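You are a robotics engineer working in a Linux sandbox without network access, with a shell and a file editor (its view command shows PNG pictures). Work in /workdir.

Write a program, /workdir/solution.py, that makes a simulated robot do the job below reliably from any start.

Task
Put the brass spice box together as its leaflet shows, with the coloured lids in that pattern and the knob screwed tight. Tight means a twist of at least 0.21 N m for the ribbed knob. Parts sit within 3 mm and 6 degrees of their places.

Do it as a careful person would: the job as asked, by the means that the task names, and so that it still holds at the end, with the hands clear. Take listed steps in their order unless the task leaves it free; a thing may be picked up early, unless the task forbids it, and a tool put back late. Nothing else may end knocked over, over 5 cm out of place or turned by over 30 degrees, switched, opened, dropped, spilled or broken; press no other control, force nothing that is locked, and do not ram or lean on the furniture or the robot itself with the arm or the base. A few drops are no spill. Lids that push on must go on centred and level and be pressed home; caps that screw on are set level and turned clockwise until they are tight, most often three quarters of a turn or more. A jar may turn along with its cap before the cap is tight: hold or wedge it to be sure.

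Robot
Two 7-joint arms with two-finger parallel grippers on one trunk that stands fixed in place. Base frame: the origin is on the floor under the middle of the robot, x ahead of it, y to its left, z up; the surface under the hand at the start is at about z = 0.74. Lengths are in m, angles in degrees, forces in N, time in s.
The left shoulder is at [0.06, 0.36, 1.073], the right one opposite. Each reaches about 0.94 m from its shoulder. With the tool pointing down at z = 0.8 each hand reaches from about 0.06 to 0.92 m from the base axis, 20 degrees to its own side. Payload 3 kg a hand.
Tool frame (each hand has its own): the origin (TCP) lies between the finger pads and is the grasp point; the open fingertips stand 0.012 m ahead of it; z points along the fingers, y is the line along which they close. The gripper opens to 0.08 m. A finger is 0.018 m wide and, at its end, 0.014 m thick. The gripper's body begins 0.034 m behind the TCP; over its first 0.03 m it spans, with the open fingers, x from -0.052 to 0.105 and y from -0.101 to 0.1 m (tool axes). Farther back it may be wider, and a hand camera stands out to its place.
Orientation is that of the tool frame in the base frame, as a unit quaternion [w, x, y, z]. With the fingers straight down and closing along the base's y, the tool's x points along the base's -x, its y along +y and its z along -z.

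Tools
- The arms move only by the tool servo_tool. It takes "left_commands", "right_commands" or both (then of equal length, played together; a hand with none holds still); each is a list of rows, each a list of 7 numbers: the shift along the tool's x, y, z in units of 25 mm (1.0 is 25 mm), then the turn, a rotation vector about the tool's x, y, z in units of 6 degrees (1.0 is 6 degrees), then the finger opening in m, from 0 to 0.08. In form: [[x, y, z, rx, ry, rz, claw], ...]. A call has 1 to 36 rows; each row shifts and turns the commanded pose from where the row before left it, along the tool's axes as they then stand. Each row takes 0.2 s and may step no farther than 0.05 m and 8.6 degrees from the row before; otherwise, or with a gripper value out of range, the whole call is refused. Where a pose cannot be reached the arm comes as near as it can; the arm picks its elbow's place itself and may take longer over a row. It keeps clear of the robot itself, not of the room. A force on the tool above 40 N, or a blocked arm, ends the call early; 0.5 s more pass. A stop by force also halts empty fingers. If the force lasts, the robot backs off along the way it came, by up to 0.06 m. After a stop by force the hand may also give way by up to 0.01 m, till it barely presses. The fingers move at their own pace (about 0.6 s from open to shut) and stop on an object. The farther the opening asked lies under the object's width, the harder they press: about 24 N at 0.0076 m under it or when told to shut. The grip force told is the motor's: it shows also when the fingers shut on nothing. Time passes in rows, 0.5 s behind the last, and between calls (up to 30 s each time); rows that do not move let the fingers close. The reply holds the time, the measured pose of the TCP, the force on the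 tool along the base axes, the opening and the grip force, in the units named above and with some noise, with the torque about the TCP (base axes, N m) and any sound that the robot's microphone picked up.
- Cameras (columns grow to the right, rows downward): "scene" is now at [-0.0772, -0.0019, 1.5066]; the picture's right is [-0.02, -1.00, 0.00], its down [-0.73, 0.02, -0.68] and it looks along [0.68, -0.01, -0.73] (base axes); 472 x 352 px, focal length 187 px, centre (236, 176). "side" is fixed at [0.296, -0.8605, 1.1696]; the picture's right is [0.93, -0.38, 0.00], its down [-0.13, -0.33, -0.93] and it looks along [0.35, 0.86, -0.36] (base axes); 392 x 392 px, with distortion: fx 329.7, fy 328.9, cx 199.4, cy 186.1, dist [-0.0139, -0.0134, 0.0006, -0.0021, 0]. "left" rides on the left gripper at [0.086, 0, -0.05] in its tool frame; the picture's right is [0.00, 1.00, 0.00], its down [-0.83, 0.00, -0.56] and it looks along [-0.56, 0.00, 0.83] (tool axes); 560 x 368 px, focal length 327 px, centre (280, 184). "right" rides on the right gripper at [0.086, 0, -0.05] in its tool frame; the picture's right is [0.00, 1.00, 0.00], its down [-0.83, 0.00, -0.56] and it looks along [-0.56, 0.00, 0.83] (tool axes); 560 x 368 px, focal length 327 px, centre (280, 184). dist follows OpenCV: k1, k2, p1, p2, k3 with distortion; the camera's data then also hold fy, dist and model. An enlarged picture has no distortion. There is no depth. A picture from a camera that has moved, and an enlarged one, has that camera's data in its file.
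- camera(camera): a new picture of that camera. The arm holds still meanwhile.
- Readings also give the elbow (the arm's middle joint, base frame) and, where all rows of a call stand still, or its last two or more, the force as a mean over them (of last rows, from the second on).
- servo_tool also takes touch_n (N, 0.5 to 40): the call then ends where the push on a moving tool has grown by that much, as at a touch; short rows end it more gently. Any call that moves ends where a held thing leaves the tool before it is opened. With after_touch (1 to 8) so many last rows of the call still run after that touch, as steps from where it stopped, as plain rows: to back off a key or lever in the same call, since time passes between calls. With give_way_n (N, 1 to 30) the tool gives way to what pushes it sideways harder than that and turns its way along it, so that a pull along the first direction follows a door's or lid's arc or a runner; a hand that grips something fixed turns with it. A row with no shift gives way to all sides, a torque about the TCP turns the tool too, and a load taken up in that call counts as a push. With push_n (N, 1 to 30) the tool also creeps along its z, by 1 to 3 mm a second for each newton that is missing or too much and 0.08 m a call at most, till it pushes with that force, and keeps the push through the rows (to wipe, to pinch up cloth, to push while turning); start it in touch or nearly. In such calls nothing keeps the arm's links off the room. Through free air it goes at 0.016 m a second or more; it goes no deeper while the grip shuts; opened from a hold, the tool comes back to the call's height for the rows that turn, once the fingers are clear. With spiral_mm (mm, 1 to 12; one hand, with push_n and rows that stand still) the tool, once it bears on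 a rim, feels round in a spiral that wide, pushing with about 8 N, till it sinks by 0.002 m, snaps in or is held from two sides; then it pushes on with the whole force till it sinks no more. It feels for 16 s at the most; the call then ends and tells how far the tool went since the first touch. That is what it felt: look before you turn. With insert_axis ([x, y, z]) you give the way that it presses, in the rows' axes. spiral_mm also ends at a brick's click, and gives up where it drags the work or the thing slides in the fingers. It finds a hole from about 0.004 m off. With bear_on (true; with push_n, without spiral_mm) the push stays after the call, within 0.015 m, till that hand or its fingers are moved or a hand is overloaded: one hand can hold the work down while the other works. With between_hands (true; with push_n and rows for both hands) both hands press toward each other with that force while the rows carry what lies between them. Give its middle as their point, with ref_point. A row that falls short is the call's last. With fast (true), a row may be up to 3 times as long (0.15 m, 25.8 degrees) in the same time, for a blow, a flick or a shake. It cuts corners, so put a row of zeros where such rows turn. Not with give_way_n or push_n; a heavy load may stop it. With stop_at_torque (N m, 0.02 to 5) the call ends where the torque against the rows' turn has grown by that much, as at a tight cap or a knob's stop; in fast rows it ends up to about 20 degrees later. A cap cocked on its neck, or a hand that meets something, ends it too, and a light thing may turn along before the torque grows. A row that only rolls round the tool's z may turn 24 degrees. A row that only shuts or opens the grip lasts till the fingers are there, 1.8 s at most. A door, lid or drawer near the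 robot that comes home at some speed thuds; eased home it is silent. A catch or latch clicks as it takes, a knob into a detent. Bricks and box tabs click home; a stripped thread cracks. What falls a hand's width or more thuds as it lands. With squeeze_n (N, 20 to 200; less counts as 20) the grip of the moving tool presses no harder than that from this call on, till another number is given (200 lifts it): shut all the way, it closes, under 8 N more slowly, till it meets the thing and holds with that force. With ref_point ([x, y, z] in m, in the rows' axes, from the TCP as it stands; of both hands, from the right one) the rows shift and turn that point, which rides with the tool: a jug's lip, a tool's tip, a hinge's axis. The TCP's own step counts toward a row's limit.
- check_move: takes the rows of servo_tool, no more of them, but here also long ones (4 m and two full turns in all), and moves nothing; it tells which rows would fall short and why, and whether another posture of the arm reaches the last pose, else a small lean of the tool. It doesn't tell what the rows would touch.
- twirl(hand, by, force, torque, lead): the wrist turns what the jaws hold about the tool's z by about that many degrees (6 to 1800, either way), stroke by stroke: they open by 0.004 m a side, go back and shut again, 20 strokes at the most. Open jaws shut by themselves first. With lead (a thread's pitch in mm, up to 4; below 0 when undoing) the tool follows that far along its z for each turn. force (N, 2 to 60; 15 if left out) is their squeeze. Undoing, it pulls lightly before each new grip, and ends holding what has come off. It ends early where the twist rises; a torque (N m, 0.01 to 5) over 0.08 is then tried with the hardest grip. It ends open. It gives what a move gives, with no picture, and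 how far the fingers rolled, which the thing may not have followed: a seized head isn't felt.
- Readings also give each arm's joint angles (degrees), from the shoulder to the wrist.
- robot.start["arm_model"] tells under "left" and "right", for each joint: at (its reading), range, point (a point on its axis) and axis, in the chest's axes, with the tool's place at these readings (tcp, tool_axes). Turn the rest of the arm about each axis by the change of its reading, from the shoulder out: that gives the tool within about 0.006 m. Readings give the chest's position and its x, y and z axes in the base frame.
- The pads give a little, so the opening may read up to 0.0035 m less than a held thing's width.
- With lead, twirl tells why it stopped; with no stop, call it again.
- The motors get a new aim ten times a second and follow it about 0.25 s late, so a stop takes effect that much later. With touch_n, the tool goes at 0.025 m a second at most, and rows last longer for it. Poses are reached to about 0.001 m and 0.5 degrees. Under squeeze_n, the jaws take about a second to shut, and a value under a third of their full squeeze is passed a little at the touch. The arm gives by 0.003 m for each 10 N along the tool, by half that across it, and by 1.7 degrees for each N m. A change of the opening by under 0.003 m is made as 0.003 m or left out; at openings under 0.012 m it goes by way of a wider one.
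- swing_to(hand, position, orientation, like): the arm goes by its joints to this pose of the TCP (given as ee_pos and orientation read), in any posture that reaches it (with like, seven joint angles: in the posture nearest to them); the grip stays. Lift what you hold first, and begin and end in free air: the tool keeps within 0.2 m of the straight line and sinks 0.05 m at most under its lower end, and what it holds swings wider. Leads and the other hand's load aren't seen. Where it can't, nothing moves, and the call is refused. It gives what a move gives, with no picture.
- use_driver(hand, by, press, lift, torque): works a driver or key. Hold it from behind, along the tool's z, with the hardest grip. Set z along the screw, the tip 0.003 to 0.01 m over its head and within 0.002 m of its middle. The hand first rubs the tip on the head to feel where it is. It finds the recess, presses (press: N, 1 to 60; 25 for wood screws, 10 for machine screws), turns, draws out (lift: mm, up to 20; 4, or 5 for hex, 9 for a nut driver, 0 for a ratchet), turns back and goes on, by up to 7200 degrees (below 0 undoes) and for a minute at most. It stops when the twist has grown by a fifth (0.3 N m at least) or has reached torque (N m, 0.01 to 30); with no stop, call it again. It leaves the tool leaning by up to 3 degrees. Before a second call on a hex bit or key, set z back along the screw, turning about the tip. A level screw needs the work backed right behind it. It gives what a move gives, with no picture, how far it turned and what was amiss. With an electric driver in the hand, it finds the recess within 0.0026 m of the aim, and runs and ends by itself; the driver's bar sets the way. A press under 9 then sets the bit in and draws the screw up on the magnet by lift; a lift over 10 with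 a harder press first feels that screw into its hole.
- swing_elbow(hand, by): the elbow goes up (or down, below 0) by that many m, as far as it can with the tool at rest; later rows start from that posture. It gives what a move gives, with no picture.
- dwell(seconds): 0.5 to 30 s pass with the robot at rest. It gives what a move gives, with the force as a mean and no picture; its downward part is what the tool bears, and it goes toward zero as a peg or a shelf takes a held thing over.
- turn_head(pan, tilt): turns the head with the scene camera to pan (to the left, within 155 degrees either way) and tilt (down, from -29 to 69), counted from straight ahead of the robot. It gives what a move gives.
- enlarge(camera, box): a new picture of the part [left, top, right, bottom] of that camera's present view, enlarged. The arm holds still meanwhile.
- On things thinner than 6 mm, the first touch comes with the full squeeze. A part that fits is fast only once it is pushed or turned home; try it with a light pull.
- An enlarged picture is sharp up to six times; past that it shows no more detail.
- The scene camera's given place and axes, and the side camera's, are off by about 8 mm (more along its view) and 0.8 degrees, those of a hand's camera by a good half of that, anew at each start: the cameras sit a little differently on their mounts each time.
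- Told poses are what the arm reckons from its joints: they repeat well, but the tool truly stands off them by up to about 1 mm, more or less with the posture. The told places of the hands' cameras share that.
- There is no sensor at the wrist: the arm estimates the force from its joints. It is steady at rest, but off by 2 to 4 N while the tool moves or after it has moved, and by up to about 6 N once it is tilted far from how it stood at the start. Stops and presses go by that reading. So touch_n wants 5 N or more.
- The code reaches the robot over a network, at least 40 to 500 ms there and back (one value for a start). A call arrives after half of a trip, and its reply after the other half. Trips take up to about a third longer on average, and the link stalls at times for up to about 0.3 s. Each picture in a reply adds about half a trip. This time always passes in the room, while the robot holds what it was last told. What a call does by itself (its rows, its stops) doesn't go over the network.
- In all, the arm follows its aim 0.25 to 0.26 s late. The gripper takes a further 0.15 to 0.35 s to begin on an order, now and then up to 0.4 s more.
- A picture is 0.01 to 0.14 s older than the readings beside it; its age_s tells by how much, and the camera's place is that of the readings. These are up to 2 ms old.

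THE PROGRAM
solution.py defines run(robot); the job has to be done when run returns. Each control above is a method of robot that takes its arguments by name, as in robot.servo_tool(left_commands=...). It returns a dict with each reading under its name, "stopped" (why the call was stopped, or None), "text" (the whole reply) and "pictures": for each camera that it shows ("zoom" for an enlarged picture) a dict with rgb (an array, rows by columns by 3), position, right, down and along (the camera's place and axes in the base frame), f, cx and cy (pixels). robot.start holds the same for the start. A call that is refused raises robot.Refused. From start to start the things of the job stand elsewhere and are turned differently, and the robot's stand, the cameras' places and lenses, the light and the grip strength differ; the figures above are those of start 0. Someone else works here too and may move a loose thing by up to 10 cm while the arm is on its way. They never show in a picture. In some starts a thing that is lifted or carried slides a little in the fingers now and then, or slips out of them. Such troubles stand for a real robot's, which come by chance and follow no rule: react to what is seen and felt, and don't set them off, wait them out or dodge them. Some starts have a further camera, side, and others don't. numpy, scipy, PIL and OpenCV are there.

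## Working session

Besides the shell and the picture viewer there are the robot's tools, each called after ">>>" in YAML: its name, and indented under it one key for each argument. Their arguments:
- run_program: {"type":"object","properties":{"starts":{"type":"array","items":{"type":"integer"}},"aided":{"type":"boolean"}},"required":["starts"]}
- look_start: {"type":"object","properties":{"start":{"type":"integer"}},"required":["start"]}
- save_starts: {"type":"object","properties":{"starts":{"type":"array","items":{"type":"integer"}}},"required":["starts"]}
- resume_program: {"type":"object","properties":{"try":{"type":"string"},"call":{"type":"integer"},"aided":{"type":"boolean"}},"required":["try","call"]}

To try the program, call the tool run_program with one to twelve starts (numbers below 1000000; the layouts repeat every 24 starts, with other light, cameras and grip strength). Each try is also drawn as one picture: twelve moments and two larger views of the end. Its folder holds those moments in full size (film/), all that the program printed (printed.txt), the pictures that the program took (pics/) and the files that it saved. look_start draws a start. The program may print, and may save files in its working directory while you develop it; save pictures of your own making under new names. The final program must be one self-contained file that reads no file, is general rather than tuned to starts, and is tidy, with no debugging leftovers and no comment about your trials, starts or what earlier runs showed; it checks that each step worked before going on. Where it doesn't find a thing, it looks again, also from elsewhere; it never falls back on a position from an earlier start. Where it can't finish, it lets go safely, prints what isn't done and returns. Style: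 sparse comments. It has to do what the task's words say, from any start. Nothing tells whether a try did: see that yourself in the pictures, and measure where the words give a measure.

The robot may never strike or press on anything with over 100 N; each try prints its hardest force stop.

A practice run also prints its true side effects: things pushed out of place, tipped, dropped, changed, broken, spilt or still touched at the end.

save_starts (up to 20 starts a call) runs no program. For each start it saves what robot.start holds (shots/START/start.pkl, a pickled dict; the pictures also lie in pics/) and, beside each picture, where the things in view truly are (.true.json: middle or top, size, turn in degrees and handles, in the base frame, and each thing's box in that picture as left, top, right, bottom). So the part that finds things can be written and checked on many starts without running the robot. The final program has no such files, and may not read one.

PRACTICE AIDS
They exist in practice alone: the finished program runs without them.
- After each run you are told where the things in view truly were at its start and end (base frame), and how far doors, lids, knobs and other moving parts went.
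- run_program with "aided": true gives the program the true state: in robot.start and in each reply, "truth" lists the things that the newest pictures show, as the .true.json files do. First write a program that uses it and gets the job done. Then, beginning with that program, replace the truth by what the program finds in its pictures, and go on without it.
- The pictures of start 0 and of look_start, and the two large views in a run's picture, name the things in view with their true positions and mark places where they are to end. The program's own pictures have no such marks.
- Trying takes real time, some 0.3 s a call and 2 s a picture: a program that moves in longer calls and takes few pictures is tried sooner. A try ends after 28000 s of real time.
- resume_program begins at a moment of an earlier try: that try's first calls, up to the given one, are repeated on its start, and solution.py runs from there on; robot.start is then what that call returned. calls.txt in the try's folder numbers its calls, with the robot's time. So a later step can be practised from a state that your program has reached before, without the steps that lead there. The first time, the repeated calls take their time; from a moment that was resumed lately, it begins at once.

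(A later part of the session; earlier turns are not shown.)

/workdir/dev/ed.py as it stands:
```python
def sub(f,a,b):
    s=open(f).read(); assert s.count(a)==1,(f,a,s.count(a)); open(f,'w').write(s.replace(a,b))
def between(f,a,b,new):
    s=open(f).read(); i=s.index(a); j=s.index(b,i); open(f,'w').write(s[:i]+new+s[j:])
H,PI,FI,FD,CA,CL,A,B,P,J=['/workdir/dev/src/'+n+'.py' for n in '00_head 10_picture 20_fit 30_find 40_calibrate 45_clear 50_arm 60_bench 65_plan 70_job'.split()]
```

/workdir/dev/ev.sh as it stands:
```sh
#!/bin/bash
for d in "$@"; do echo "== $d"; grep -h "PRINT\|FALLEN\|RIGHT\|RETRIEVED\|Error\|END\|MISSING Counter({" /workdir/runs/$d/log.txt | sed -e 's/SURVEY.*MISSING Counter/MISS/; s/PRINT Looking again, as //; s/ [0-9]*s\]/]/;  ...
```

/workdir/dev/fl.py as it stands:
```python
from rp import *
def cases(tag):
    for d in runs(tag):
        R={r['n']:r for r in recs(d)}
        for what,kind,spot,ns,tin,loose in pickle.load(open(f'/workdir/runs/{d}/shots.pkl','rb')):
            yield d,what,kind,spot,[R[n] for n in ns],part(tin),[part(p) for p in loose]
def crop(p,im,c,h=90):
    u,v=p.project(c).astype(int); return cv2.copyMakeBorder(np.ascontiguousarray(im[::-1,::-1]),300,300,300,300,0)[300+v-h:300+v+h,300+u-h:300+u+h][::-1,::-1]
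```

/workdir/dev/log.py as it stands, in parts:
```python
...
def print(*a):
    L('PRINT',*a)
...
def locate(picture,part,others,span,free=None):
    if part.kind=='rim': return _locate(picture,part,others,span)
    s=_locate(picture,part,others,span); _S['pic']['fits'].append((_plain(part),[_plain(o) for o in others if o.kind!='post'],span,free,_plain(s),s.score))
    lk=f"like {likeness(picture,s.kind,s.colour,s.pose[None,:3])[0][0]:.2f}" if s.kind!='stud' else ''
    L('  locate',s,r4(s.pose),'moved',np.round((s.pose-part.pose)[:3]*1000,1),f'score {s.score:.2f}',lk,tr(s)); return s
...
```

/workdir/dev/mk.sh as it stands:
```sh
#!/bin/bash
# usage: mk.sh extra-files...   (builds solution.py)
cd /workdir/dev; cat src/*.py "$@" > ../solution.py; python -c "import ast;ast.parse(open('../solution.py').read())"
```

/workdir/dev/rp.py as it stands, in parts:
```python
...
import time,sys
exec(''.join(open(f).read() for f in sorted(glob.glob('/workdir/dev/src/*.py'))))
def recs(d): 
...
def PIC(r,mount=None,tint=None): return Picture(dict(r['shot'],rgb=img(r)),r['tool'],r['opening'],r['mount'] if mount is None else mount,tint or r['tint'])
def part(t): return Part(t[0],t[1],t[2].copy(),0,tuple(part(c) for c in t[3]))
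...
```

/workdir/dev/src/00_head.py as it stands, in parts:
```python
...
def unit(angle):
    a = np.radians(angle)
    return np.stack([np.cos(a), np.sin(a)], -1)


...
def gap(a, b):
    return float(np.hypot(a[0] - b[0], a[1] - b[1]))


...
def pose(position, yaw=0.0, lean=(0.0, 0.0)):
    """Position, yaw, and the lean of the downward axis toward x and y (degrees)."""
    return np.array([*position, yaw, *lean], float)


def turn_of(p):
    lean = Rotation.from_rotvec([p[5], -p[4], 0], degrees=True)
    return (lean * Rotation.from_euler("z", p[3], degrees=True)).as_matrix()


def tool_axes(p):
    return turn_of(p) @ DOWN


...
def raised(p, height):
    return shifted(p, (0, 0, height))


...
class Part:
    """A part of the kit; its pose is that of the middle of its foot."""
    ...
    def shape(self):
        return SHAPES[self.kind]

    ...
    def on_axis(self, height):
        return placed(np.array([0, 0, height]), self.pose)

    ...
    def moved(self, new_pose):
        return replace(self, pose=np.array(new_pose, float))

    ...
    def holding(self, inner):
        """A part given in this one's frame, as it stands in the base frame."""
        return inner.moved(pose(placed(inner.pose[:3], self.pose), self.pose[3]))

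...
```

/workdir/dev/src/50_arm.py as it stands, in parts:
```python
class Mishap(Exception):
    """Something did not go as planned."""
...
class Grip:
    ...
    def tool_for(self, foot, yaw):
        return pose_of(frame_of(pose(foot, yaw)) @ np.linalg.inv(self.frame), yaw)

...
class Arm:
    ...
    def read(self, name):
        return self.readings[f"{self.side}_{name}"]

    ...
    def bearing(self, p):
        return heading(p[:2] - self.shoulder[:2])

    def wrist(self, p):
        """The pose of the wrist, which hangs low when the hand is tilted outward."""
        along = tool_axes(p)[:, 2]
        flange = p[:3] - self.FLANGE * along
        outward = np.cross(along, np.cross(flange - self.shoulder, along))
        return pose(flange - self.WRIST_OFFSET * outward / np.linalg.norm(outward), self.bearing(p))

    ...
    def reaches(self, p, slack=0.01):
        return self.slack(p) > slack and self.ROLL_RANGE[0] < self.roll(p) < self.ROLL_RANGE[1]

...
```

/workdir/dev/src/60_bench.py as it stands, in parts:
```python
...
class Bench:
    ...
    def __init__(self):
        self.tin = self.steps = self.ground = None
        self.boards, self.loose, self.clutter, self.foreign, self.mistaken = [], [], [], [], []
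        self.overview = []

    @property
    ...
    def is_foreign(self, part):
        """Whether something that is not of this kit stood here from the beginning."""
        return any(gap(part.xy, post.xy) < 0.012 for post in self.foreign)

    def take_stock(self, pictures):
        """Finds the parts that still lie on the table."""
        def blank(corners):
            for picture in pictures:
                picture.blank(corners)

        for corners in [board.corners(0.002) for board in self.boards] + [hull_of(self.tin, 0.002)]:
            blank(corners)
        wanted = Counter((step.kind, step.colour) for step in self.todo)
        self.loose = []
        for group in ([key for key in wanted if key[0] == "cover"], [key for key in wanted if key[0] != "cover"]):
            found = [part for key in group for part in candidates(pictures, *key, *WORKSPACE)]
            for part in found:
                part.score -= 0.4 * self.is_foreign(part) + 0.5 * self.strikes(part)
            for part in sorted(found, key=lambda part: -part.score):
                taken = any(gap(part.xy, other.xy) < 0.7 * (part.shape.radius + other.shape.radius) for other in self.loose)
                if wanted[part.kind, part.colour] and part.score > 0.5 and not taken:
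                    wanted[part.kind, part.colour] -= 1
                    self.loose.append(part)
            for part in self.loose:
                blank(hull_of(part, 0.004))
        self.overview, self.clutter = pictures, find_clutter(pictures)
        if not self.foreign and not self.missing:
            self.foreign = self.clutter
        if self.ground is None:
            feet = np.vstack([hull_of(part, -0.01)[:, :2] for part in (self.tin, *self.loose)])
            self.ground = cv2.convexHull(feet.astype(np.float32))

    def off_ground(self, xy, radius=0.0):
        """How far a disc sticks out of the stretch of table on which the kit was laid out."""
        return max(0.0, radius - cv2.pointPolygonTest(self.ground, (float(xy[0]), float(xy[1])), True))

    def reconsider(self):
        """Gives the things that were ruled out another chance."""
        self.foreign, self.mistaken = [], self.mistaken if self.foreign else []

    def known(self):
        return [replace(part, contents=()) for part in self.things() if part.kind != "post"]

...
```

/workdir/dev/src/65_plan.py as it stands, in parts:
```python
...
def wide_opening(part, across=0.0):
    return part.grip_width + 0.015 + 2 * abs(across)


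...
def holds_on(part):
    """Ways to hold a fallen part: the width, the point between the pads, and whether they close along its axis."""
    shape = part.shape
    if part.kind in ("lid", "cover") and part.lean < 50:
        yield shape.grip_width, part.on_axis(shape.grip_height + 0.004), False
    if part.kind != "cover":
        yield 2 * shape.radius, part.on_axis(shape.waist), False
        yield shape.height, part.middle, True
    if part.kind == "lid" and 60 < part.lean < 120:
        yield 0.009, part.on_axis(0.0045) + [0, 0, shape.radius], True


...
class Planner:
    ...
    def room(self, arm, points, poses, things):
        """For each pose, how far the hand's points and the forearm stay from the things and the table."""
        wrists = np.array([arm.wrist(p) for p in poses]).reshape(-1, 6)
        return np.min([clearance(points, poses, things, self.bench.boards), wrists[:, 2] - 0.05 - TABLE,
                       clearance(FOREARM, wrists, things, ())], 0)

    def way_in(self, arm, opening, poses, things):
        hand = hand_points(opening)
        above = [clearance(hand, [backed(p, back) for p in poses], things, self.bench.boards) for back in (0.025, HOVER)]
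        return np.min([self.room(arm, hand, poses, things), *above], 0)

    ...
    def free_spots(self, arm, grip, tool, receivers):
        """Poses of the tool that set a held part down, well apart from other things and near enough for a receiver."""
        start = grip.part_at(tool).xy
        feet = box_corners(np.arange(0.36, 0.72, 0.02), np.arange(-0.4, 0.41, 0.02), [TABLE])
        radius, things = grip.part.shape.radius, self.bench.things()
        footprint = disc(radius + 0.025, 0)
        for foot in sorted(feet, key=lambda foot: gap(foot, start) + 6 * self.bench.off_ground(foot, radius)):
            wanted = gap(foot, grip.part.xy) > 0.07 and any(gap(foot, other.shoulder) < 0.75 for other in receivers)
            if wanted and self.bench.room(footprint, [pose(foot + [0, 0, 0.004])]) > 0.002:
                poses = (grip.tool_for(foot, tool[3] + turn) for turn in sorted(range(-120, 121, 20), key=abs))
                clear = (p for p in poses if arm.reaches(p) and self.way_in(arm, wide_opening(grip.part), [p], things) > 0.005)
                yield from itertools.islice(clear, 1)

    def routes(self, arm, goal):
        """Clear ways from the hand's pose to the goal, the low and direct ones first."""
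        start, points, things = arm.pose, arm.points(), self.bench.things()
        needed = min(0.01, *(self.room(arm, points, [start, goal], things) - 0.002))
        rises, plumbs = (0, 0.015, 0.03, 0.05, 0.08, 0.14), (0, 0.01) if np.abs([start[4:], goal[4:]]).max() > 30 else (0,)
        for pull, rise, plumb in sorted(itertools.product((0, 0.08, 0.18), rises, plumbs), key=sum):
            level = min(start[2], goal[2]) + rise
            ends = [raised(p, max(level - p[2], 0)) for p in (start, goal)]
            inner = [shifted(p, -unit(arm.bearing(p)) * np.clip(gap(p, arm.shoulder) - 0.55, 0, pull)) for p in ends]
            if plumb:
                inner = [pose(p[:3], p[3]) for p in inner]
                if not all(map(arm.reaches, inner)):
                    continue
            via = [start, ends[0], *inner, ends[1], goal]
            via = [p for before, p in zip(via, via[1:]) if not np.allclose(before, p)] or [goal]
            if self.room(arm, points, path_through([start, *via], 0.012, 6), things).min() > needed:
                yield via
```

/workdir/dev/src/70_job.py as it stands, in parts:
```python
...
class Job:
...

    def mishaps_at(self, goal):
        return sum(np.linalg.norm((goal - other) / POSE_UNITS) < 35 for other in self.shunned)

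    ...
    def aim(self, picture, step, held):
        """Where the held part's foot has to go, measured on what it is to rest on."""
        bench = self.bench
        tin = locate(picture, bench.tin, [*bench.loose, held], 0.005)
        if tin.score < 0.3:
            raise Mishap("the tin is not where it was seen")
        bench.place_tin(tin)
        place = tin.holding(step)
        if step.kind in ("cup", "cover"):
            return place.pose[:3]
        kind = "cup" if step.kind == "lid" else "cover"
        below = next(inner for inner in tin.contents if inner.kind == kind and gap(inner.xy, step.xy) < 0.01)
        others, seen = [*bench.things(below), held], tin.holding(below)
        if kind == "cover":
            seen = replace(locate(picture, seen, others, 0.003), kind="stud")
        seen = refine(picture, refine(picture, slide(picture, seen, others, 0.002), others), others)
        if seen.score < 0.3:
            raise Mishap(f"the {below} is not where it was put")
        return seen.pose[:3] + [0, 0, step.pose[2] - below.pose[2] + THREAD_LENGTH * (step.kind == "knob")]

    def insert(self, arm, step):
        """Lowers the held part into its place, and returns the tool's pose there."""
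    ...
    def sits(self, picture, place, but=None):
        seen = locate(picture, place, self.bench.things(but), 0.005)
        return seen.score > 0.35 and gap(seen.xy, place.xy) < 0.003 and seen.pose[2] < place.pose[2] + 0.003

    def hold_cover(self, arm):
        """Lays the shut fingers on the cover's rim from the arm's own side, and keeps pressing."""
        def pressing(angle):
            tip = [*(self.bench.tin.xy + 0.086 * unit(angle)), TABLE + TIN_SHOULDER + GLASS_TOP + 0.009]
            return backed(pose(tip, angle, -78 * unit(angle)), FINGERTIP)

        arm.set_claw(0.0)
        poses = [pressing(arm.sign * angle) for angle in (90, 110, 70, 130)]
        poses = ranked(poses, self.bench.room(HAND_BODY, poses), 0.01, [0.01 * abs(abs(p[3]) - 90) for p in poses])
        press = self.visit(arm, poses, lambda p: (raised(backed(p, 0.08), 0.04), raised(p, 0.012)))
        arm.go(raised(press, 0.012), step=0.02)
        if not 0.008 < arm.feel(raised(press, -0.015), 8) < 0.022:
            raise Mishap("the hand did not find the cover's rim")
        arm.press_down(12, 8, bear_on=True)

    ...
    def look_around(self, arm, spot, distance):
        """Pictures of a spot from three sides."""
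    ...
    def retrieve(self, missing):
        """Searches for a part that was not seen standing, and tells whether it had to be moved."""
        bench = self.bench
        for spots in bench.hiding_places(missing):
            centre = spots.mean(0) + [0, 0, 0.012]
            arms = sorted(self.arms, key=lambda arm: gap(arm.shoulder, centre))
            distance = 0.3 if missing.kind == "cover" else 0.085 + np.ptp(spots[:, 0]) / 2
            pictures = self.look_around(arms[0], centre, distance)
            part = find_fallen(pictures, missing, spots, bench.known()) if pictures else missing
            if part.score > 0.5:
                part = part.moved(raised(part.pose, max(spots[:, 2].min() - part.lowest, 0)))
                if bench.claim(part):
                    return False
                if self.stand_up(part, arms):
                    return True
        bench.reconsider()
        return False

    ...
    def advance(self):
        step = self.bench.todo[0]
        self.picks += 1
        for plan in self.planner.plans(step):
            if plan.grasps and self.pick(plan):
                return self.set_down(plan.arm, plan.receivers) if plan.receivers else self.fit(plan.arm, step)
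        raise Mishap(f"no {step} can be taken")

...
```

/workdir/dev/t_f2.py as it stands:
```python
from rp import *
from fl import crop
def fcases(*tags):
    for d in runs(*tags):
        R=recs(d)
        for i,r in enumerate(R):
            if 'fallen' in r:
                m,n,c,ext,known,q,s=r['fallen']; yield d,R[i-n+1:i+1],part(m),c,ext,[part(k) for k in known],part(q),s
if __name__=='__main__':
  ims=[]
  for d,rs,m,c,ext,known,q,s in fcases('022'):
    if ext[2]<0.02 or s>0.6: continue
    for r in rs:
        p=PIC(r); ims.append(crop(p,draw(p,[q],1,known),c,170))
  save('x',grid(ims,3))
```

```bash
cd /workdir; grep -h SWUNG runs/025_*/log.txt; N=50 W=140 dev/ev.sh 025_start1 025_start12 025_start2
```

```text
[57 108s] SWUNG (0.3997 -0.4500 1.0503 -0.2 0.3 -0.2) [-7.6, -34.6, -6.9, 154.8, -4.7, 59.4, -10.8]
[57 113s] SWUNG (0.4001 -0.4501 1.0498 0.0 0.2 0.3) [-8.2, -34.4, -6.6, 154.7, -3.9, 59.4, -11.6]
[57 93s] SWUNG (0.3994 -0.4504 1.0498 -0.2 -0.0 -0.0) [-40.2, -37.3, 24.2, 154.2, 16.4, 61.6, -28.4]
== 025_start1
[101] TOSSED cup table.
[152] the cup is not where it was seen.
[176] MISS({'cup': 1})
[187] F cup n3 at [ 0.456 -0.199  0.743] -> 0.4359 -0.1992 0.7608 lean 90 score 0.63 cpu 8 T[spice cup 90 [ 1.  0. -0.]]
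[190] RIGHT right w0.042 (0.4528 -0.2008 0.7610 177.2 -28.0 1.4) resid 12
[202] RETRIEVED cup True
[297] TOSSED cup tin.
[321] MISS({'cup': 1})
[332] F cup n3 at [ 0.465 -0.034  0.762] -> 0.4371 -0.0745 0.7842 lean 56 score 0.76 cpu 22 T[spice cup 55 [ 1.  0. -0.]]
[335] RIGHT right w0.042 (0.4415 -0.0878 0.7978 107.1 -0.0 0.0) resid 6
[348] RETRIEVED cup True
[469] TOSSED lid table.
[492] MISS({'blue lid': 1})
[503] F blue lid n3 at [ 0.628 -0.06   0.743] -> 0.6245 -0.0603 0.7580 lean 145 score 0.55 cpu 9 T[blue cup lid 144 [ 1. -0. -1.]]
[506] RIGHT right w0.042 (0.6263 -0.0639 0.7568 116.0 -12.3 25.2) resid 67
[523] something is in the way of the blue lid.
   x1
[575] there is no room to put the blue lid down.
[599] MISS({'blue lid': 1})
[610] F blue lid n3 at [ 0.627 -0.06   0.743] -> 0.6239 -0.0600 0.7579 lean 145 score 0.53 cpu 8 T[blue cup lid 144 [ 0. -0. -1.]]
[613] RIGHT right w0.042 (0.6257 -0.0637 0.7568 116.0 -12.3 25.2) resid 67
[626] RETRIEVED blue lid True
[714] TOSSED lid tin.
[797] the red lid is not where it was seen.
[886] TOSSED lid tin.
[909] MISS({'blue lid': 1})
[920] F blue lid n3 at [ 0.465 -0.033  0.766] -> 0.4012 -0.0272 0.7857 lean 127 score 0.41 cpu 22 T[spice cup 0 [-0.  5. 19.]]
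[931] F blue lid n3 at [0.592 0.2   0.783] -> 0.5718 0.2736 0.7809 lean 62 score 0.38 cpu 21 T[glazed cover 0 [-26.  85.  13.]]
[931] RETRIEVED blue lid False
[957] no blue lid is to be seen.
[981] MISS({'blue lid': 1})
[992] F blue lid n3 at [ 0.466 -0.033  0.766] -> 0.4346 0.0194 0.7773 lean 149 score 0.44 cpu 24 T[spice cup 0 [-3. 10.  8.]]
[1003] F blue lid n3 at [0.592 0.2   0.783] -> 0.5556 0.2665 0.7823 lean 68 score 0.33 cpu 20 T[glazed cover 0 [-44.  78.  13.]]
[1012] F blue lid n3 at [0.484 0.401 0.743] -> 0.4853 0.4078 0.7610 lean 114 score 0.20 cpu 9 T[glazed cover 0 [-101.  210.  -16.]]
[1023] F blue lid n3 at [ 0.518 -0.535  0.743] -> 0.5303 -0.5619 0.7622 lean 139 score 0.49 cpu 9 T[spice cup 0 [  40. -478.   -6.]]
[1032] F blue lid n3 at [ 0.779 -0.524  0.743] -> 0.7676 -0.5023 0.7491 lean 71 score 0.51 cpu 9 T[spice cup 0 [ 279. -416.   -9.]]
[1035] RIGHT right w0.042 (0.7729 -0.4980 0.7604 34.6 -13.2 -9.1) resid 28
[1036] the fallen blue lid has moved.
[1060] MISS({'blue lid': 1})
[1071] F blue lid n3 at [ 0.467 -0.033  0.766] -> 0.5120 -0.0368 0.7722 lean 117 score 0.45 cpu 25 T[spice cup 0 [-16. -12.   7.]]
[1082] F blue lid n3 at [0.598 0.194 0.783] -> 0.6116 0.2906 0.8093 lean 83 score 0.40 cpu 21 T[glazed cover 0 [13. 84. 37.]]
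[1093] F blue lid n3 at [ 0.777 -0.525  0.743] -> 0.7711 -0.4945 0.7734 lean 124 score 0.47 cpu 8 T[spice cup 0 [ 271. -422.    7.]]
[1102] F blue lid n3 at [ 0.778 -0.496  0.743] -> 0.7482 -0.4803 0.7541 lean 135 score 0.46 cpu 9 T[spice cup 0 [ 251. -407.  -14.]]
[1111] F blue lid n3 at [ 0.583 -0.466  0.743] -> 0.5879 -0.4642 0.7585 lean 102 score 0.52 cpu 9 T[spice cup 0 [  91. -394.   -5.]]
[1114] RIGHT right w0.042 (0.5869 -0.4711 0.7649 82.8 -2.0 -15.9) resid 68
[1119] the fingers did not close on the blue lid.
[1144] MISS({'blue lid': 1})
[1155] F blue lid n3 at [ 0.465 -0.034  0.766] -> 0.4703 0.0359 0.7555 lean 66 score 0.44 cpu 25 T[spice cup 0 [-15.  13.  -1.]]
[1166] F blue lid n3 at [0.598 0.194 0.783] -> 0.6124 0.2906 0.8080 lean 83 score 0.40 cpu 21 T[glazed cover 0 [14. 84. 36.]]
[1177] F blue lid n3 at [ 0.779 -0.524  0.743] -> 0.7717 -0.4935 0.7712 lean 124 score 0.47 cpu 9 T[spice cup 0 [ 272. -421.    5.]]
== 025_start12
[99] TOSSED cup table.
[179] the cup is not where it was seen.
[203] MISS({'cup': 1})
[214] F cup n3 at [ 0.492 -0.094  0.743] -> 0.4915 -0.0999 0.7728 lean 180 score 0.65 cpu 8 T[spice cup 180 [ 1.  0. -1.]]
[217] RIGHT right w0.042 (0.4916 -0.0999 0.7571 77.1 6.3 27.3) resid 102
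[230] RETRIEVED cup True
[254] MISS({'orange washer': 1})
[263] F orange washer n3 at [0.848 0.314 0.743] -> 0.8529 0.3137 0.7411 lean 0 score 0.89 cpu 6 T[glazed cover 0 [250.  75. -28.]]
[263] RETRIEVED orange washer False
[269] the cup is not where it was seen.
[293] MISS({'cup': 1})
[304] F cup n3 at [ 0.418 -0.088  0.743] -> 0.4049 -0.0694 0.7610 lean 90 score 0.64 cpu 8 T[spice cup 90 [ 0. -0. -0.]]
[307] RIGHT right w0.042 (0.4172 -0.0811 0.7611 134.1 -19.5 20.1) resid 13
[318] RETRIEVED cup True
[381] TOSSED cup tin.
[405] MISS({'cup': 1})
[416] F cup n3 at [ 0.607 -0.001  0.762] -> 0.5588 0.0174 0.7522 lean 24 score 0.81 cpu 21 T[spice cup 24 [ 1. -1. -0.]]
[419] RIGHT right w0.042 (0.5588 0.0243 0.7721 125.1 18.4 -26.2) resid 14
[431] RETRIEVED cup True
[543] TOSSED lid table.
[609] the red lid slipped out of the fingers.
[633] MISS({'orange washer': 1})
[642] F orange washer n3 at [0.849 0.311 0.743] -> 0.8528 0.3138 0.7412 lean 0 score 0.92 cpu 7 T[blue cup lid 0 [ 83. 269.  -5.]]
[642] RETRIEVED orange washer False
[688] TOSSED lid tin.
[713] MISS({'blue lid': 1})
[724] F blue lid n3 at [ 0.608 -0.001  0.766] -> 0.5893 -0.0209 0.7800 lean 7 score 0.81 cpu 25 T[blue cup lid 8 [ 1. -1. -0.]]
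[727] RIGHT right w0.0125 (0.5882 -0.0225 0.7999 60.6 0.0 0.0) resid 1
[741] RETRIEVED blue lid True
[858] TOSSED lid tin.
[881] MISS({'blue lid': 1})
[890] F blue lid n3 at [0.608 0.001 0.766] -> 0.5993 0.0143 0.7824 lean 39 score 0.91 cpu 23 T[blue cup lid 38 [ 0. -1.  0.]]
[893] RIGHT left w0.0125 (0.5947 0.0232 0.8029 -64.7 0.0 -0.0) resid 1
[906] RETRIEVED blue lid True
[930] MISS({'orange washer': 1})
[939] F orange washer n3 at [0.849 0.311 0.743] -> 0.8527 0.3132 0.7408 lean 0 score 0.89 cpu 6 T[glazed cover 0 [311.  55. -29.]]
[939] RETRIEVED orange washer False
[1007] TOSSED cover tin.
[1032] MISS({'cover': 1})
[1041] F cover n3 at [0.549 0.097 0.742] -> 0.5914 0.0258 0.7639 lean 14 score 0.90 cpu 25 T[glazed cover 14 [ 0. -1. -0.]]
[1044] RIGHT left w0.022 (0.5858 0.0352 0.8112 -58.2 0.0 -0.0) resid 0
[1050] the fingers met something beside the fallen cover.
[1074] MISS({'cover': 1, 'orange washer': 1})
[1083] F cover n3 at [0.853 0.31  0.742] -> 0.7671 0.2387 0.7425 lean 3 score 0.00 cpu 24 T[blue cup lid 0 [114. 211.  -6.]]
[1092] F cover n3 at [0.622 0.108 0.742] -> 0.5914 0.0257 0.7638 lean 14 score 0.90 cpu 25 T[glazed cover 14 [ 1. -1. -0.]]
[1095] RIGHT left w0.022 (0.5857 0.0352 0.8114 -94.2 -0.0 -0.0) resid 8
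[1101] the fingers met something beside the fallen cover.
[1125] MISS({'cover': 1})
[1134] F cover n3 at [0.556 0.104 0.742] -> 0.5917 0.0256 0.7637 lean 15 score 0.89 cpu 26 T[glazed cover 14 [ 0. -1. -0.]]
[1137] RIGHT left w0.022 (0.5860 0.0352 0.8116 -58.2 0.0 -0.0) resid 0
== 025_start2
[94] TOSSED cup table.
[192] the cup is not where it was seen.
[216] MISS({'cup': 1})
[227] F cup n3 at [ 0.538 -0.12   0.743] -> 0.5475 -0.1296 0.7613 lean 90 score 0.73 cpu 8 T[spice cup 90 [-0.  0.  0.]]
[230] RIGHT right w0.042 (0.5338 -0.1196 0.7613 143.3 40.1 -29.9) resid 12
[243] RETRIEVED cup True
[329] the cup slipped out of the fingers.
[395] TOSSED lid table.
[486] TOSSED lid tin.
[511] MISS({'green lid': 1})
[520] F green lid n3 at [0.608 0.102 0.766] -> 0.5698 0.0357 0.7683 lean 136 score 0.66 cpu 23 T[green cup lid 141 [-2. -2. -3.]]
[529] F green lid n3 at [0.634 0.344 0.783] -> 0.5801 0.3930 0.8041 lean 65 score 0.34 cpu 21 T[glazed cover 0 [-57.  54.  35.]]
[538] F green lid n3 at [0.465 0.574 0.743] -> 0.4660 0.5333 0.7657 lean 113 score 0.19 cpu 9 T[blue cup lid 0 [ 30. 141.  12.]]
[547] F green lid n3 at [0.376 0.569 0.743] -> 0.4116 0.5794 0.7528 lean 112 score 0.13 cpu 9 T[blue cup lid 0 [-19. 170.  -1.]]
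[556] F green lid n3 at [0.334 0.576 0.743] -> 0.3690 0.5854 0.7651 lean 111 score 0.10 cpu 9 T[blue cup lid 0 [-73. 183.  12.]]
[556] RETRIEVED green lid False
[594] the blue lid slipped out of the fingers.
[618] MISS({'green lid': 1})
[629] F green lid n3 at [ 0.584 -0.324  0.743] -> 0.5668 -0.3300 0.7581 lean 135 score 0.53 cpu 9 T[red cup lid 0 [-188. -215.    1.]]
[632] RIGHT right w0.042 (0.5668 -0.3350 0.7560 91.4 0.4 -16.0) resid 101
[638] the fingers met something beside the fallen green lid.
[662] MISS({'green lid': 1})
[673] F green lid n3 at [ 0.58  -0.319  0.743] -> 0.6008 -0.3392 0.7577 lean 137 score 0.49 cpu 9 T[red cup lid 0 [-161. -216.    0.]]
[684] F green lid n3 at [0.608 0.101 0.766] -> 0.5699 0.0354 0.7676 lean 135 score 0.65 cpu 27 T[green cup lid 141 [-2. -3. -3.]]
[693] F green lid n3 at [0.634 0.344 0.783] -> 0.6486 0.4263 0.8059 lean 80 score 0.35 cpu 21 T[glazed cover 0 [17. 90. 35.]]
[704] F green lid n3 at [ 0.519 -0.527  0.743] -> 0.5368 -0.5160 0.7571 lean 151 score 0.34 cpu 10 T[red cup lid 0 [-220. -399.   -2.]]
[713] F green lid n3 at [ 0.779 -0.376  0.743] -> 0.7817 -0.3746 0.7575 lean 134 score 0.52 cpu 10 T[red cup lid 0 [  19. -252.    1.]]
[716] RIGHT right w0.042 (0.7765 -0.3741 0.7643 -15.2 0.0 -0.0) resid 84
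[722] the fingers did not close on the green lid.
[745] MISS({'green lid': 1})
[756] F green lid n3 at [ 0.58  -0.32   0.743] -> 0.5945 -0.3297 0.7609 lean 146 score 0.53 cpu 8 T[red cup lid 0 [-163. -213.    3.]]
[767] F green lid n3 at [0.608 0.101 0.766] -> 0.5702 0.0365 0.7691 lean 130 score 0.63 cpu 21 T[green cup lid 141 [-1. -2. -1.]]
[776] F green lid n3 at [0.628 0.344 0.783] -> 0.5581 0.3314 0.7841 lean 88 score 0.35 cpu 20 T[glazed cover 0 [-83. -17.  11.]]
[787] F green lid n3 at [ 0.776 -0.359  0.743] -> 0.7715 -0.3251 0.7601 lean 118 score 0.52 cpu 7 T[red cup lid 0 [  11. -210.    5.]]
[790] RIGHT right w0.042 (0.7675 -0.3300 0.7593 36.8 -12.8 -9.6) resid 85
[796] the fingers did not close on the green lid.
[821] MISS({'green lid': 1})
[832] F green lid n3 at [ 0.583 -0.321  0.743] -> 0.5628 -0.3336 0.7603 lean 156 score 0.50 cpu 9 T[red cup lid 0 [-189. -215.    1.]]
[843] F green lid n3 at [0.608 0.102 0.766] -> 0.5698 0.0356 0.7683 lean 136 score 0.61 cpu 23 T[green cup lid 141 [-2. -2. -3.]]
[852] F green lid n3 at [0.634 0.344 0.783] -> 0.6477 0.4253 0.8064 lean 78 score 0.33 cpu 20 T[glazed cover 0 [17. 89. 35.]]
[861] F green lid n3 at [0.484 0.56  0.743] -> 0.4809 0.5696 0.7756 lean 80 score 0.19 cpu 9 T[blue cup lid 0 [ 36. 181.  27.]]
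[872] F green lid n3 at [ 0.514 -0.52   0.743] -> 0.5369 -0.5163 0.7567 lean 151 score 0.33 cpu 9 T[red cup lid 0 [-220. -399.   -2.]]
[881] F green lid n3 at [ 0.781 -0.356  0.743] -> 0.7796 -0.3440 0.7576 lean 134 score 0.50 cpu 8 T[red cup lid 0 [  18. -225.    1.]]
[884] RIGHT right w0.042 (0.7750 -0.3464 0.7643 23.3 -14.7 -6.3) resid 100
[889] the fingers did not close on the green lid.
[914] MISS({'green lid': 1})
[925] F green lid n3 at [ 0.582 -0.323  0.743] -> 0.5898 -0.3288 0.7597 lean 144 score 0.48 cpu 8 T[red cup lid 0 [-164. -213.    2.]]
[936] F green lid n3 at [0.607 0.102 0.766] -> 0.5698 0.0357 0.7684 lean 136 score 0.61 cpu 24 T[green cup lid 141 [-2. -2. -3.]]
[945] F green lid n3 at [0.634 0.344 0.783] -> 0.5804 0.3933 0.8041 lean 65 score 0.34 cpu 21 T[glazed cover 0 [-57.  55.  35.]]
[956] F green lid n3 at [ 0.778 -0.375  0.743] -> 0.7856 -0.3681 0.7576 lean 134 score 0.51 cpu 10 T[red cup lid 0 [  23. -246.    1.]]
```

```bash
cd /workdir; grep -n "^\[5[0-7][0-9] " runs/025_start1/log.txt | grep -v SURVEY | cut -c1-215 | head -30; echo; N=200 W=120 dev/ev.sh 025_start12 | tail -n +52 | grep -v "F \|MISS\|RETR" | head -40; grep -n "40 N" runs/025_*/log.txt | cut -c1-200
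```

```text
144:[503 787s] FALLEN blue lid n3 at [ 0.628 -0.06   0.743] -> (0.6245 -0.0603 0.7580 0.0 -63.3 131.0) lean 145 score 0.55 cpu 9 T[blue cup lid 144 [ 1. -0. -1.]]
145:[506 802s] RIGHT right w0.042 (0.6263 -0.0639 0.7568 116.0 -12.3 25.2) resid 67
146:[507 802s]   locate blue lid (0.6222 -0.0573 0.7576 0.0 -63.3 131.0) moved [-2.3  3.  -2.4] score 0.64 like 0.00 T[err -3.8 7.7 dz 31.6 tilt 144]
147:[511 810s]     r {'touch_n': 7} (0.6246 -0.0614 0.7551 115.8 -12.2 25.0) F [-1.0, -1.3, 2.4] tz -0.11 op 0.0573 | None
148:[513 813s] SETDOWN
149:[514 813s]   check: right hand would fall short: row 8, 9, 10 (row 8: joint 2, 7 at its end (1 is at the shoulder); short by 0.012 m and 1.0 degrees; another posture of the arm reaches the last pose)
150:[515 813s]   check: right hand would fall short: row 11, 12 (row 11: joint 6 at its end (1 is at the shoulder); short by 0.033 m and 0.0 degrees; another posture of the arm reaches the last pose)
151:[516 813s]   check: right hand would fall short: row 8, 9, 10 (row 8: joint 2, 7 at its end (1 is at the shoulder); short by 0.012 m and 1.0 degrees; another posture of the arm reaches the last pose)
152:[517 813s]   check: right hand would fall short: row 11, 12 (row 11: joint 6 at its end (1 is at the shoulder); short by 0.033 m and 0.0 degrees; another posture of the arm reaches the last pose)
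153:[518 813s]   check: right hand would fall short: row 9, 10 (row 9: joint 6 at its end (1 is at the shoulder); short by 0.031 m and 0.0 degrees; another posture of the arm reaches the last pose)
154:[522 824s]     r {'touch_n': 7} (0.6175 -0.1753 0.7809 135.4 35.9 -35.0) F [-0.8, 1.5, -1.0] tz 0.31 op 0.0403 | stopped in row 10 (right hand): the arm was blocked (forearm on something outside); the co
155:[523 825s]     r {'touch_n': 10} (0.6195 -0.1739 0.7815 134.8 36.4 -34.6) F [-1.1, 0.8, -1.6] tz 0.2 op 0.0403 | stopped in row 4 (right hand): the arm was blocked (forearm on something outside); the com
156:[523 825s] PRINT Looking again, as something is in the way of the blue lid.
157:[524 827s] SETDOWN
158:[528 833s]     r {'touch_n': 7} (0.6344 -0.1793 0.7878 175.1 49.8 -4.8) F [0.0, 1.3, 1.3] tz 0.05 op 0.0403 | None
159:[528 833s] PRINT Looking again, as something is in the way of the blue lid.
160:[529 835s] SETDOWN
161:[530 835s]   check: right hand would fall short: row 1, 2, 3 (row 1: joint 6 at its end (1 is at the shoulder); short by 0.029 m and 1.0 degrees; another posture of the arm reaches the last pose)
162:[531 835s]   check: right hand would fall short: row 6, 7, 8 (row 6: joint 6 at its end (1 is at the shoulder); short by 0.0 m and 5.0 degrees; another posture of the arm reaches the last pose)
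163:[532 835s]   check: right hand would fall short: row 2, 3, 4, 5 (row 2: joint 6 at its end (1 is at the shoulder); short by 0.023 m and 1.0 degrees; another posture of the arm reaches the last pose)
164:[533 835s]   check: right hand would fall short: row 7, 8, 9, 10 (row 7: joint 6 at its end (1 is at the shoulder); short by 0.002 m and 3.0 degrees; another posture of the arm reaches the last pose)
165:[534 835s]   check: right hand would fall short: row 2, 3, 4, 5 (row 2: joint 6 at its end (1 is at the shoulder); short by 0.015 m and 0.0 degrees; another posture of the arm reaches the last pose)
166:[535 835s]   check: right hand would fall short: row 1, 2, 3 (row 1: joint 6 at its end (1 is at the shoulder); short by 0.028 m and 1.0 degrees; another posture of the arm reaches the last pose)
167:[536 835s]   check: right hand would fall short: row 7, 8 (row 7: joint 6 at its end (1 is at the shoulder); short by 0.047 m and 2.0 degrees; another posture of the arm reaches the last pose)
168:[537 835s]   check: right hand would fall short: row 2, 3, 4, 5 (row 2: joint 6 at its end (1 is at the shoulder); short by 0.017 m and 0.0 degrees; another posture of the arm reaches the last pose)
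169:[538 835s]   check: right hand would fall short: row 8, 9, 10 (row 8: joint 6 at its end (1 is at the shoulder); short by 0.013 m and 2.0 degrees; another posture of the arm reaches the last pose)
170:[539 835s]   check: right hand would fall short: row 2, 3, 4, 5 (row 2: joint 6 at its end (1 is at the shoulder); short by 0.004 m and 0.0 degrees; another posture of the arm reaches the last pose)
171:[540 835s]   check: right hand would fall short: row 1, 2, 3 (row 1: joint 6 at its end (1 is at the shoulder); short by 0.035 m and 1.0 degrees; another posture of the arm reaches the last pose)
172:[541 835s]   check: right hand would fall short: row 6, 7, 8 (row 6: joint 6 at its end (1 is at the shoulder); short by 0.002 m and 5.0 degrees; another posture of the arm reaches the last pose)
173:[542 835s]   check: right hand would fall short: row 2, 3, 4, 5 (row 2: joint 6 at its end (1 is at the shoulder); short by 0.03 m and 1.0 degrees; another posture of the arm reaches the last pose)

[1143] the fingers met something beside the fallen cover.
[1188] RIGHT left w0.022 (0.5857 0.0348 0.8114 -220.2 -0.0 0.0) resid 4
[1194] the fingers met something beside the fallen cover.
[1230] RIGHT left w0.022 (0.5858 0.0346 0.8114 -220.2 -0.0 0.0) resid 5
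[1236] the fingers met something beside the fallen cover.
[1281] RIGHT left w0.022 (0.5855 0.0345 0.8114 -58.2 0.0 -0.0) resid 0
[1285] the fingers met something beside the fallen cover.
[1321] RIGHT left w0.022 (0.5856 0.0345 0.8113 -94.2 -0.0 -0.0) resid 8
[1327] the fingers met something beside the fallen cover.
[1372] RIGHT left w0.022 (0.5855 0.0343 0.8114 -220.2 -0.0 0.0) resid 4
[1378] the fingers met something beside the fallen cover.
[1414] RIGHT left w0.022 (0.5850 0.0342 0.8116 -58.3 0.0 -0.0) resid 0
[1420] the fingers met something beside the fallen cover.
[1456] RIGHT left w0.022 (0.5853 0.0338 0.8113 -94.3 -0.0 -0.0) resid 8
[1461] the fingers met something beside the fallen cover.
[1497] RIGHT left w0.022 (0.5853 0.0336 0.8111 -220.3 -0.0 0.0) resid 4
[1503] the fingers met something beside the fallen cover.
[1548] RIGHT left w0.022 (0.5849 0.0322 0.8113 -58.4 0.0 -0.0) resid 1
[1554] the fingers met something beside the fallen cover.
[1590] RIGHT left w0.022 (0.5853 0.0323 0.8111 -220.4 -0.0 0.0) resid 4
[1596] the fingers met something beside the fallen cover.
[1632] RIGHT left w0.022 (0.5851 0.0314 0.8113 -58.4 0.0 -0.0) resid 1
[1636] the fingers met something beside the fallen cover.
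[1681] RIGHT left w0.022 (0.5852 0.0313 0.8116 -220.4 -0.0 0.0) resid 4
[1685] the fingers met something beside the fallen cover.
[1730] RIGHT left w0.022 (0.5851 0.0305 0.8114 -52.5 0.0 -0.0) resid 0
[1812] TOSSED washer glass.
[1848] RIGHT left w0.0332 (0.6888 0.1602 0.7566 16.5 0.0 0.0) resid 39
[1941] TOSSED knob table.
[1966] PRINT Not done: fitting knob; tightening the knob.
[1966] END todo ['knob'] tight False cpu 819
runs/025_start1/log.txt:495:[2237 4466s]     r {} (0.7395 -0.5064 0.7578 40.2 10.6 9.1) F [-2.9, 2.0, 2.1] tz -0.02 op 0.0 | stopped in row 1 (right hand): the force on the tool passed its limit at 40
runs/025_start2/log.txt:285:[1281 2154s]     r {} (0.7840 -0.3643 0.7660 183.9 -0.2 0.2) F [-0.1, -0.6, 0.2] tz 0.05 op 0.0051 | stopped in row 1 (right hand): the force on the tool passed its limit a
runs/025_start2/log.txt:376:[1885 3408s]     r {} (0.7698 -0.3710 0.7572 39.4 0.1 0.0) F [0.4, 0.2, 0.7] tz -0.02 op 0.0215 | stopped in row 1 (right hand): the force on the tool passed its limit at 4
```

```bash
cd /workdir/dev; cat > /tmp/p2.py <<'E'
import sys; sys.path.insert(0,'/workdir/dev')
from ed import *
sub(B,'''        self.overview = []
''','''        self.overview, self.wary = [], False
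''')
sub(B,"        return any(gap(part.xy, post.xy) < 0.012 for post in self.foreign)","        return self.wary and any(gap(part.xy, post.xy) < 0.012 for post in self.foreign)")
sub(B,'''        if not self.foreign and not self.missing:
            self.foreign = self.clutter
''','''        if not self.wary and not self.missing:
            self.foreign, self.wary = self.clutter, True
''')
sub(B,"        self.foreign, self.mistaken = [], self.mistaken if self.foreign else []","        self.wary, self.mistaken = False, self.mistaken if self.wary else []")
sub(B,'''    def known(self):''','''    def strike_off(self, steps):
        self.tin.contents = tuple(step for step in self.tin.contents if step not in steps)

    def known(self):''')
sub(J,"            if part.score > 0.5:\n","            if part.score > 0.5 + min(3 * bench.off_ground(part.middle), 0.15):\n")
sub(P,"part.on_axis(shape.grip_height + 0.004), False","part.on_axis(shape.grip_height + 0.004) + [0, 0, 0.008], False")
sub(P,'''        """For each pose, how far the hand's points and the forearm stay from the things and the table."""
        wrists = np.array([arm.wrist(p) for p in poses]).reshape(-1, 6)
''','''        """For each pose, how far the hand's points and the forearm stay from the things and the table.

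        The forearm bulges to the side of the wrist, and so hangs lower when the hand leans sideways.
        """
        dips = [0.14 * abs(tool_axes(p)[:2, 2] @ unit(arm.bearing(p) + 90)) for p in poses]
        wrists = np.array([raised(arm.wrist(p), -dip) for p, dip in zip(poses, dips)]).reshape(-1, 6)
''')
between(P,"                poses = (grip.tool_for(foot, tool[3] + turn)","    def routes",'''                poses = [grip.tool_for(foot, tool[3] + turn) for turn in sorted(range(-180, 181, 20), key=abs)]
                poses = [p for p in poses if arm.reaches(p)]
                poses = list(itertools.compress(poses, self.way_in(arm, wide_opening(grip.part), poses, things) > 0.005))
                yield from poses[:1]
                yield from [p for p in poses if arm.wrist(p)[2] > arm.wrist(poses[0])[2] + 0.06][:1]

''')
sub(J,'''        if seen.score < 0.3:
            raise Mishap(f"the {below} is not where it was put")
''','''        if seen.score < 0.3:
            bench.strike_off([below] * (kind == "cup"))
            raise Mishap(f"the {below} is not where it was put")
''')
sub(J,'''    def hold_cover(self, arm):''','''    def inspect_lids(self):
        """Makes sure that all lids still sit on their cups before they are covered."""
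        bench = self.bench
        pictures = self.look_around(self.nearest(bench.tin.xy)[0], bench.tin.on_axis(0.04), 0.17)
        tins = [locate(picture, bench.tin, (), 0.005) for picture in pictures]
        views = [(picture, tin) for picture, tin in zip(pictures, tins) if tin.score > 0.3]
        if not views:
            raise Mishap("the tin is not where it was seen")
        astray = [step for step in bench.tin.contents
                  if step.kind == "lid" and not any(self.sits(picture, tin.holding(step), step) for picture, tin in views)]
        bench.strike_off(astray)
        if astray:
            raise Mishap(f"the {astray[0]} has come off its cup")

    def hold_cover(self, arm):''')
sub(J,'''    def mishaps_at(self, goal):''','''    def nearest(self, xy):
        return sorted(self.arms, key=lambda arm: gap(arm.shoulder, xy))

    def mishaps_at(self, goal):''')
sub(J,"arms = sorted(self.arms, key=lambda arm: gap(arm.shoulder, centre))","arms = self.nearest(centre)")
sub(J,'''        self.picks += 1
''','''        self.picks += 1
        if step.kind == "cover":
            self.inspect_lids()
''')
E
python /tmp/p2.py && ./mk.sh log.py && cat rp.py && cat > t_au.py <<'E'
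from rp import *
from t_f2 import fcases
n=0
for d,rs,m,c,ext,known,q,s in fcases('024','025'):
    if ext[2]<0.02 or m.kind!='lid': continue
    key=(d,len(known))
    if key==globals().get('last'): continue
    last=key
    tin=next(k for k in known if k.kind=='tin'); inner=[k for k in known if k.kind in('cup','lid') and gap(k.xy,tin.xy)<0.07]
    R=turn_of(tin.pose); tin.contents=tuple(k.moved(pose((k.pose[:3]-tin.pose[:3])@R)) for k in inner)
    print(d[-12:],len(inner))
    for r in rs:
        p=PIC(r); t=locate(p,tin,(),0.005); out=[]
        for st in tin.contents:
            if st.kind!='lid': continue
            pl=t.holding(st); seen=locate(p,pl,[t.holding(o) for o in tin.contents if o is not st],0.005)
            out.append(f"{seen.score:.2f}/{gap(seen.xy,pl.xy)*1000:.1f}/{(seen.pose[2]-pl.pose[2])*1000:.1f}")
        # an empty cup taken for a lidded one
        em=[st for st in tin.contents if st.kind=='cup' and not any(o.kind=='lid' and gap(o.xy,st.xy)<0.01 for o in tin.contents)][:1]
        for st in em:
            pl=t.holding(Part('lid','red',pose([*st.xy,0.032]))); seen=locate(p,pl,[t.holding(o) for o in tin.contents],0.005)
            out.append(f"EMPTY {seen.score:.2f}/{gap(seen.xy,pl.xy)*1000:.1f}/{(seen.pose[2]-pl.pose[2])*1000:.1f}")
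        print(f'  tin {t.score:.2f}',*out)
E
python t_au.py
```

```text
from util import *
import time,sys
exec(''.join(open(f).read() for f in sorted(glob.glob('/workdir/dev/src/*.py'))))
def recs(d): 
    R=pickle.load(open(f'/workdir/runs/{d}/rec.pkl','rb'))
    F=sorted([f for f in glob.glob(f'/workdir/runs/{d}/pics/*.png') if '/000_' not in f],key=lambda f:int(f.split('/')[-1].split('_')[0]))
    for r,f in zip(R,F[-len(R):]): r['d']=d; r['f']=f
    return R
def rec(d,n): return next(r for r in recs(d) if r['n']==n)
def img(r): return cv2.imread(r['f'])[:,:,::-1]
def PIC(r,mount=None,tint=None): return Picture(dict(r['shot'],rgb=img(r)),r['tool'],r['opening'],r['mount'] if mount is None else mount,tint or r['tint'])
def part(t): return Part(t[0],t[1],t[2].copy(),0,tuple(part(c) for c in t[3]))
def draw(p,parts,k=1.0,others=()):
    im=cv2.resize(np.clip(p.rgb,0,255).astype(np.uint8),None,fx=k,fy=k,interpolation=cv2.INTER_CUBIC)
    for q in parts:
        pts,_=visible_outline(p,q,others)
        for u,v in p.project(placed(pts,q.pose))*k: cv2.circle(im,(int(u),int(v)),1,(0,255,255),-1)
    return im[::-1,::-1]
def show(r,k=1.0): return draw(PIC(r),[part(f[4]) for f in r['fits']],k)
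def runs(*tags): return [d.split('/')[-1] for t in tags for d in sorted(glob.glob(f'/workdir/runs/{t}_start*'),key=lambda d:int(d.split('start')[-1]))]
024_start2 9
  tin 0.62 0.97/0.8/-0.2 0.74/1.8/-1.4 EMPTY 0.54/1.8/-0.4
  tin 0.64 0.97/0.6/0.9 0.73/3.8/2.6 EMPTY 0.47/1.4/-1.8
  tin 0.48 0.93/0.9/0.8 0.77/1.8/0.1 EMPTY 0.38/1.4/-0.0
024_start3 9
  tin 0.75 0.97/0.6/0.6 0.77/1.7/-2.2 EMPTY 0.27/2.7/-5.0
  tin 0.75 0.80/1.5/1.4 0.83/1.0/1.2 EMPTY 0.12/3.6/-6.5
  tin 0.76 0.95/0.8/-0.4 0.92/0.9/0.0 EMPTY 0.47/1.0/-2.0
025_start1 12
  tin 0.73 0.99/0.6/-0.0 0.73/1.0/0.7 0.92/1.0/1.1 0.87/2.4/2.1 0.83/1.9/2.0 EMPTY 0.53/0.7/-2.7
  tin 0.67 0.98/0.3/1.5 0.70/1.0/-2.0 0.74/0.9/0.0 0.93/0.8/-1.1 0.89/2.5/2.5 EMPTY 0.12/0.8/-5.2
  tin 0.69 0.91/0.8/0.8 0.81/1.5/0.8 0.81/1.4/0.2 0.78/2.1/-3.4 0.90/1.4/-1.9 EMPTY 0.13/1.6/-5.5
025_start2 9
  tin 0.67 0.98/0.6/0.0 0.74/1.3/-1.4 EMPTY 0.51/1.2/-0.4
  tin 0.61 0.95/0.1/1.6 0.88/2.3/2.6 EMPTY 0.63/1.1/-2.9
  tin 0.52 0.91/0.7/1.2 0.74/2.7/2.9 EMPTY 0.40/8.5/6.5
025_start12 9
  tin 0.66 0.83/1.2/-0.5 0.69/0.9/-0.7 EMPTY 0.15/3.9/-4.9
  tin 0.58 0.82/0.9/0.8 0.69/0.8/0.2 EMPTY 0.51/0.7/-1.5
  tin 0.58 0.67/0.5/-0.5 0.81/0.3/-0.7 EMPTY 0.55/0.7/-0.9
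```

```bash
cd /workdir/dev; sed -i 's|{(seen.pose\[2\]-pl.pose\[2\])\*1000:.1f}")|{likeness(p,"lid",seen.colour,seen.pose[None,:3])[0][0]:.2f}{seen.colour[0]}")|' t_au.py; sed -i "s|for st in em:|for st,col in itertools.product(em,LID_COLOURS):|; s|Part('lid','red',|Part('lid',col,|; s|EMPTY {seen.score:.2f}/{gap(seen.xy,pl.xy)\*1000:.1f}/|E|" t_au.py; python t_au.py; python - <<'E'
import glob,re,collections
v=collections.defaultdict(list)
for f in glob.glob('/workdir/runs/0[12][0-9]_*/log.txt'):
    L=open(f).read().split('\n')
    for i,l in enumerate(L):
        m=re.search(r' IN (.*?) \(',l)
        if m:
            for k in L[i+1:i+60]:
                n=re.search(r'locate (.*?) \(.*score (\S+) like (\S+)',k)
                if n and n[1]==m[1]: v[m[1]].append((float(n[3]),float(n[2]))); break
import numpy as np
for k,x in v.items(): print(k,len(x),'like',np.percentile(np.array(x)[:,0],[0,2,10,50]).round(2),'score',np.percentile(np.array(x)[:,1],[0,2,10,50]).round(2))
E
```

```text
024_start2 9
  tin 0.62 0.97/0.8/0.98w 0.74/1.8/1.00r E0.35w E0.35r E0.35g E0.35b
  tin 0.64 0.97/0.6/0.95w 0.73/3.8/0.90r E0.35w E0.35r E0.35g E0.35b
  tin 0.48 0.93/0.9/0.85w 0.77/1.8/0.90r E0.35w E0.35r E0.35g E0.35b
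024_start3 9
  tin 0.75 0.97/0.6/1.00w 0.77/1.7/1.00r E0.31w E0.31r E0.31g E0.31b
  tin 0.75 0.80/1.5/1.00w 0.83/1.0/0.97r E0.35w E0.35r E0.35g E0.35b
  tin 0.76 0.95/0.8/1.00w 0.92/0.9/0.91r E0.35w E0.35r E0.35g E0.35b
025_start1 12
  tin 0.73 0.99/0.6/1.00w 0.73/1.0/0.95r 0.92/1.0/0.96g 0.87/2.4/0.95b 0.83/1.9/0.95r E0.35w E0.35r E0.35g E0.35b
  tin 0.67 0.98/0.3/0.85w 0.70/1.0/0.81r 0.74/0.9/0.94g 0.93/0.8/0.80b 0.89/2.5/0.83r E0.33w E0.35r E0.35g E0.35b
  tin 0.69 0.91/0.8/0.98w 0.81/1.5/0.87r 0.81/1.4/0.91g 0.78/2.1/0.88b 0.90/1.4/0.88r E0.35w E0.35r E0.35g E0.35b
025_start2 9
  tin 0.67 0.98/0.6/0.97w 0.74/1.3/1.00r E0.35w E0.35r E0.35g E0.35b
  tin 0.61 0.95/0.1/0.98w 0.88/2.3/0.96r E0.35w E0.35r E0.35g E0.35b
  tin 0.52 0.91/0.7/0.98w 0.74/2.7/0.94r E0.35w E0.35r E0.35g E0.35b
025_start12 9
  tin 0.66 0.83/1.2/0.81w 0.69/0.9/0.89r E0.34w E0.34r E0.34g E0.34b
  tin 0.58 0.82/0.9/0.73w 0.69/0.8/0.95r E0.35w E0.35r E0.35g E0.35b
  tin 0.58 0.67/0.5/0.69w 0.81/0.3/0.89r E0.27w E0.35r E0.35g E0.35b
cup 203 like [-0.07 -0.01  0.03  0.18] score [0.59 0.7  0.75 0.84]
white lid 22 like [0.58 0.58 0.63 0.96] score [0.7  0.7  0.73 0.84]
red lid 40 like [0.87 0.89 0.9  0.93] score [0.61 0.64 0.72 0.82]
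green lid 38 like [0.89 0.89 0.9  0.93] score [0.67 0.72 0.78 0.82]
blue lid 36 like [0.8  0.81 0.84 0.9 ] score [0.67 0.68 0.77 0.9 ]
cover 12 like [0.51 0.52 0.54 0.56] score [0.45 0.5  0.69 0.74]
orange washer 12 like [0.69 0.69 0.71 0.77] score [0.71 0.72 0.76 0.85]
knob 9 like [-0.19 -0.04  0.55  0.82] score [0.17 0.25 0.55 0.85]
```

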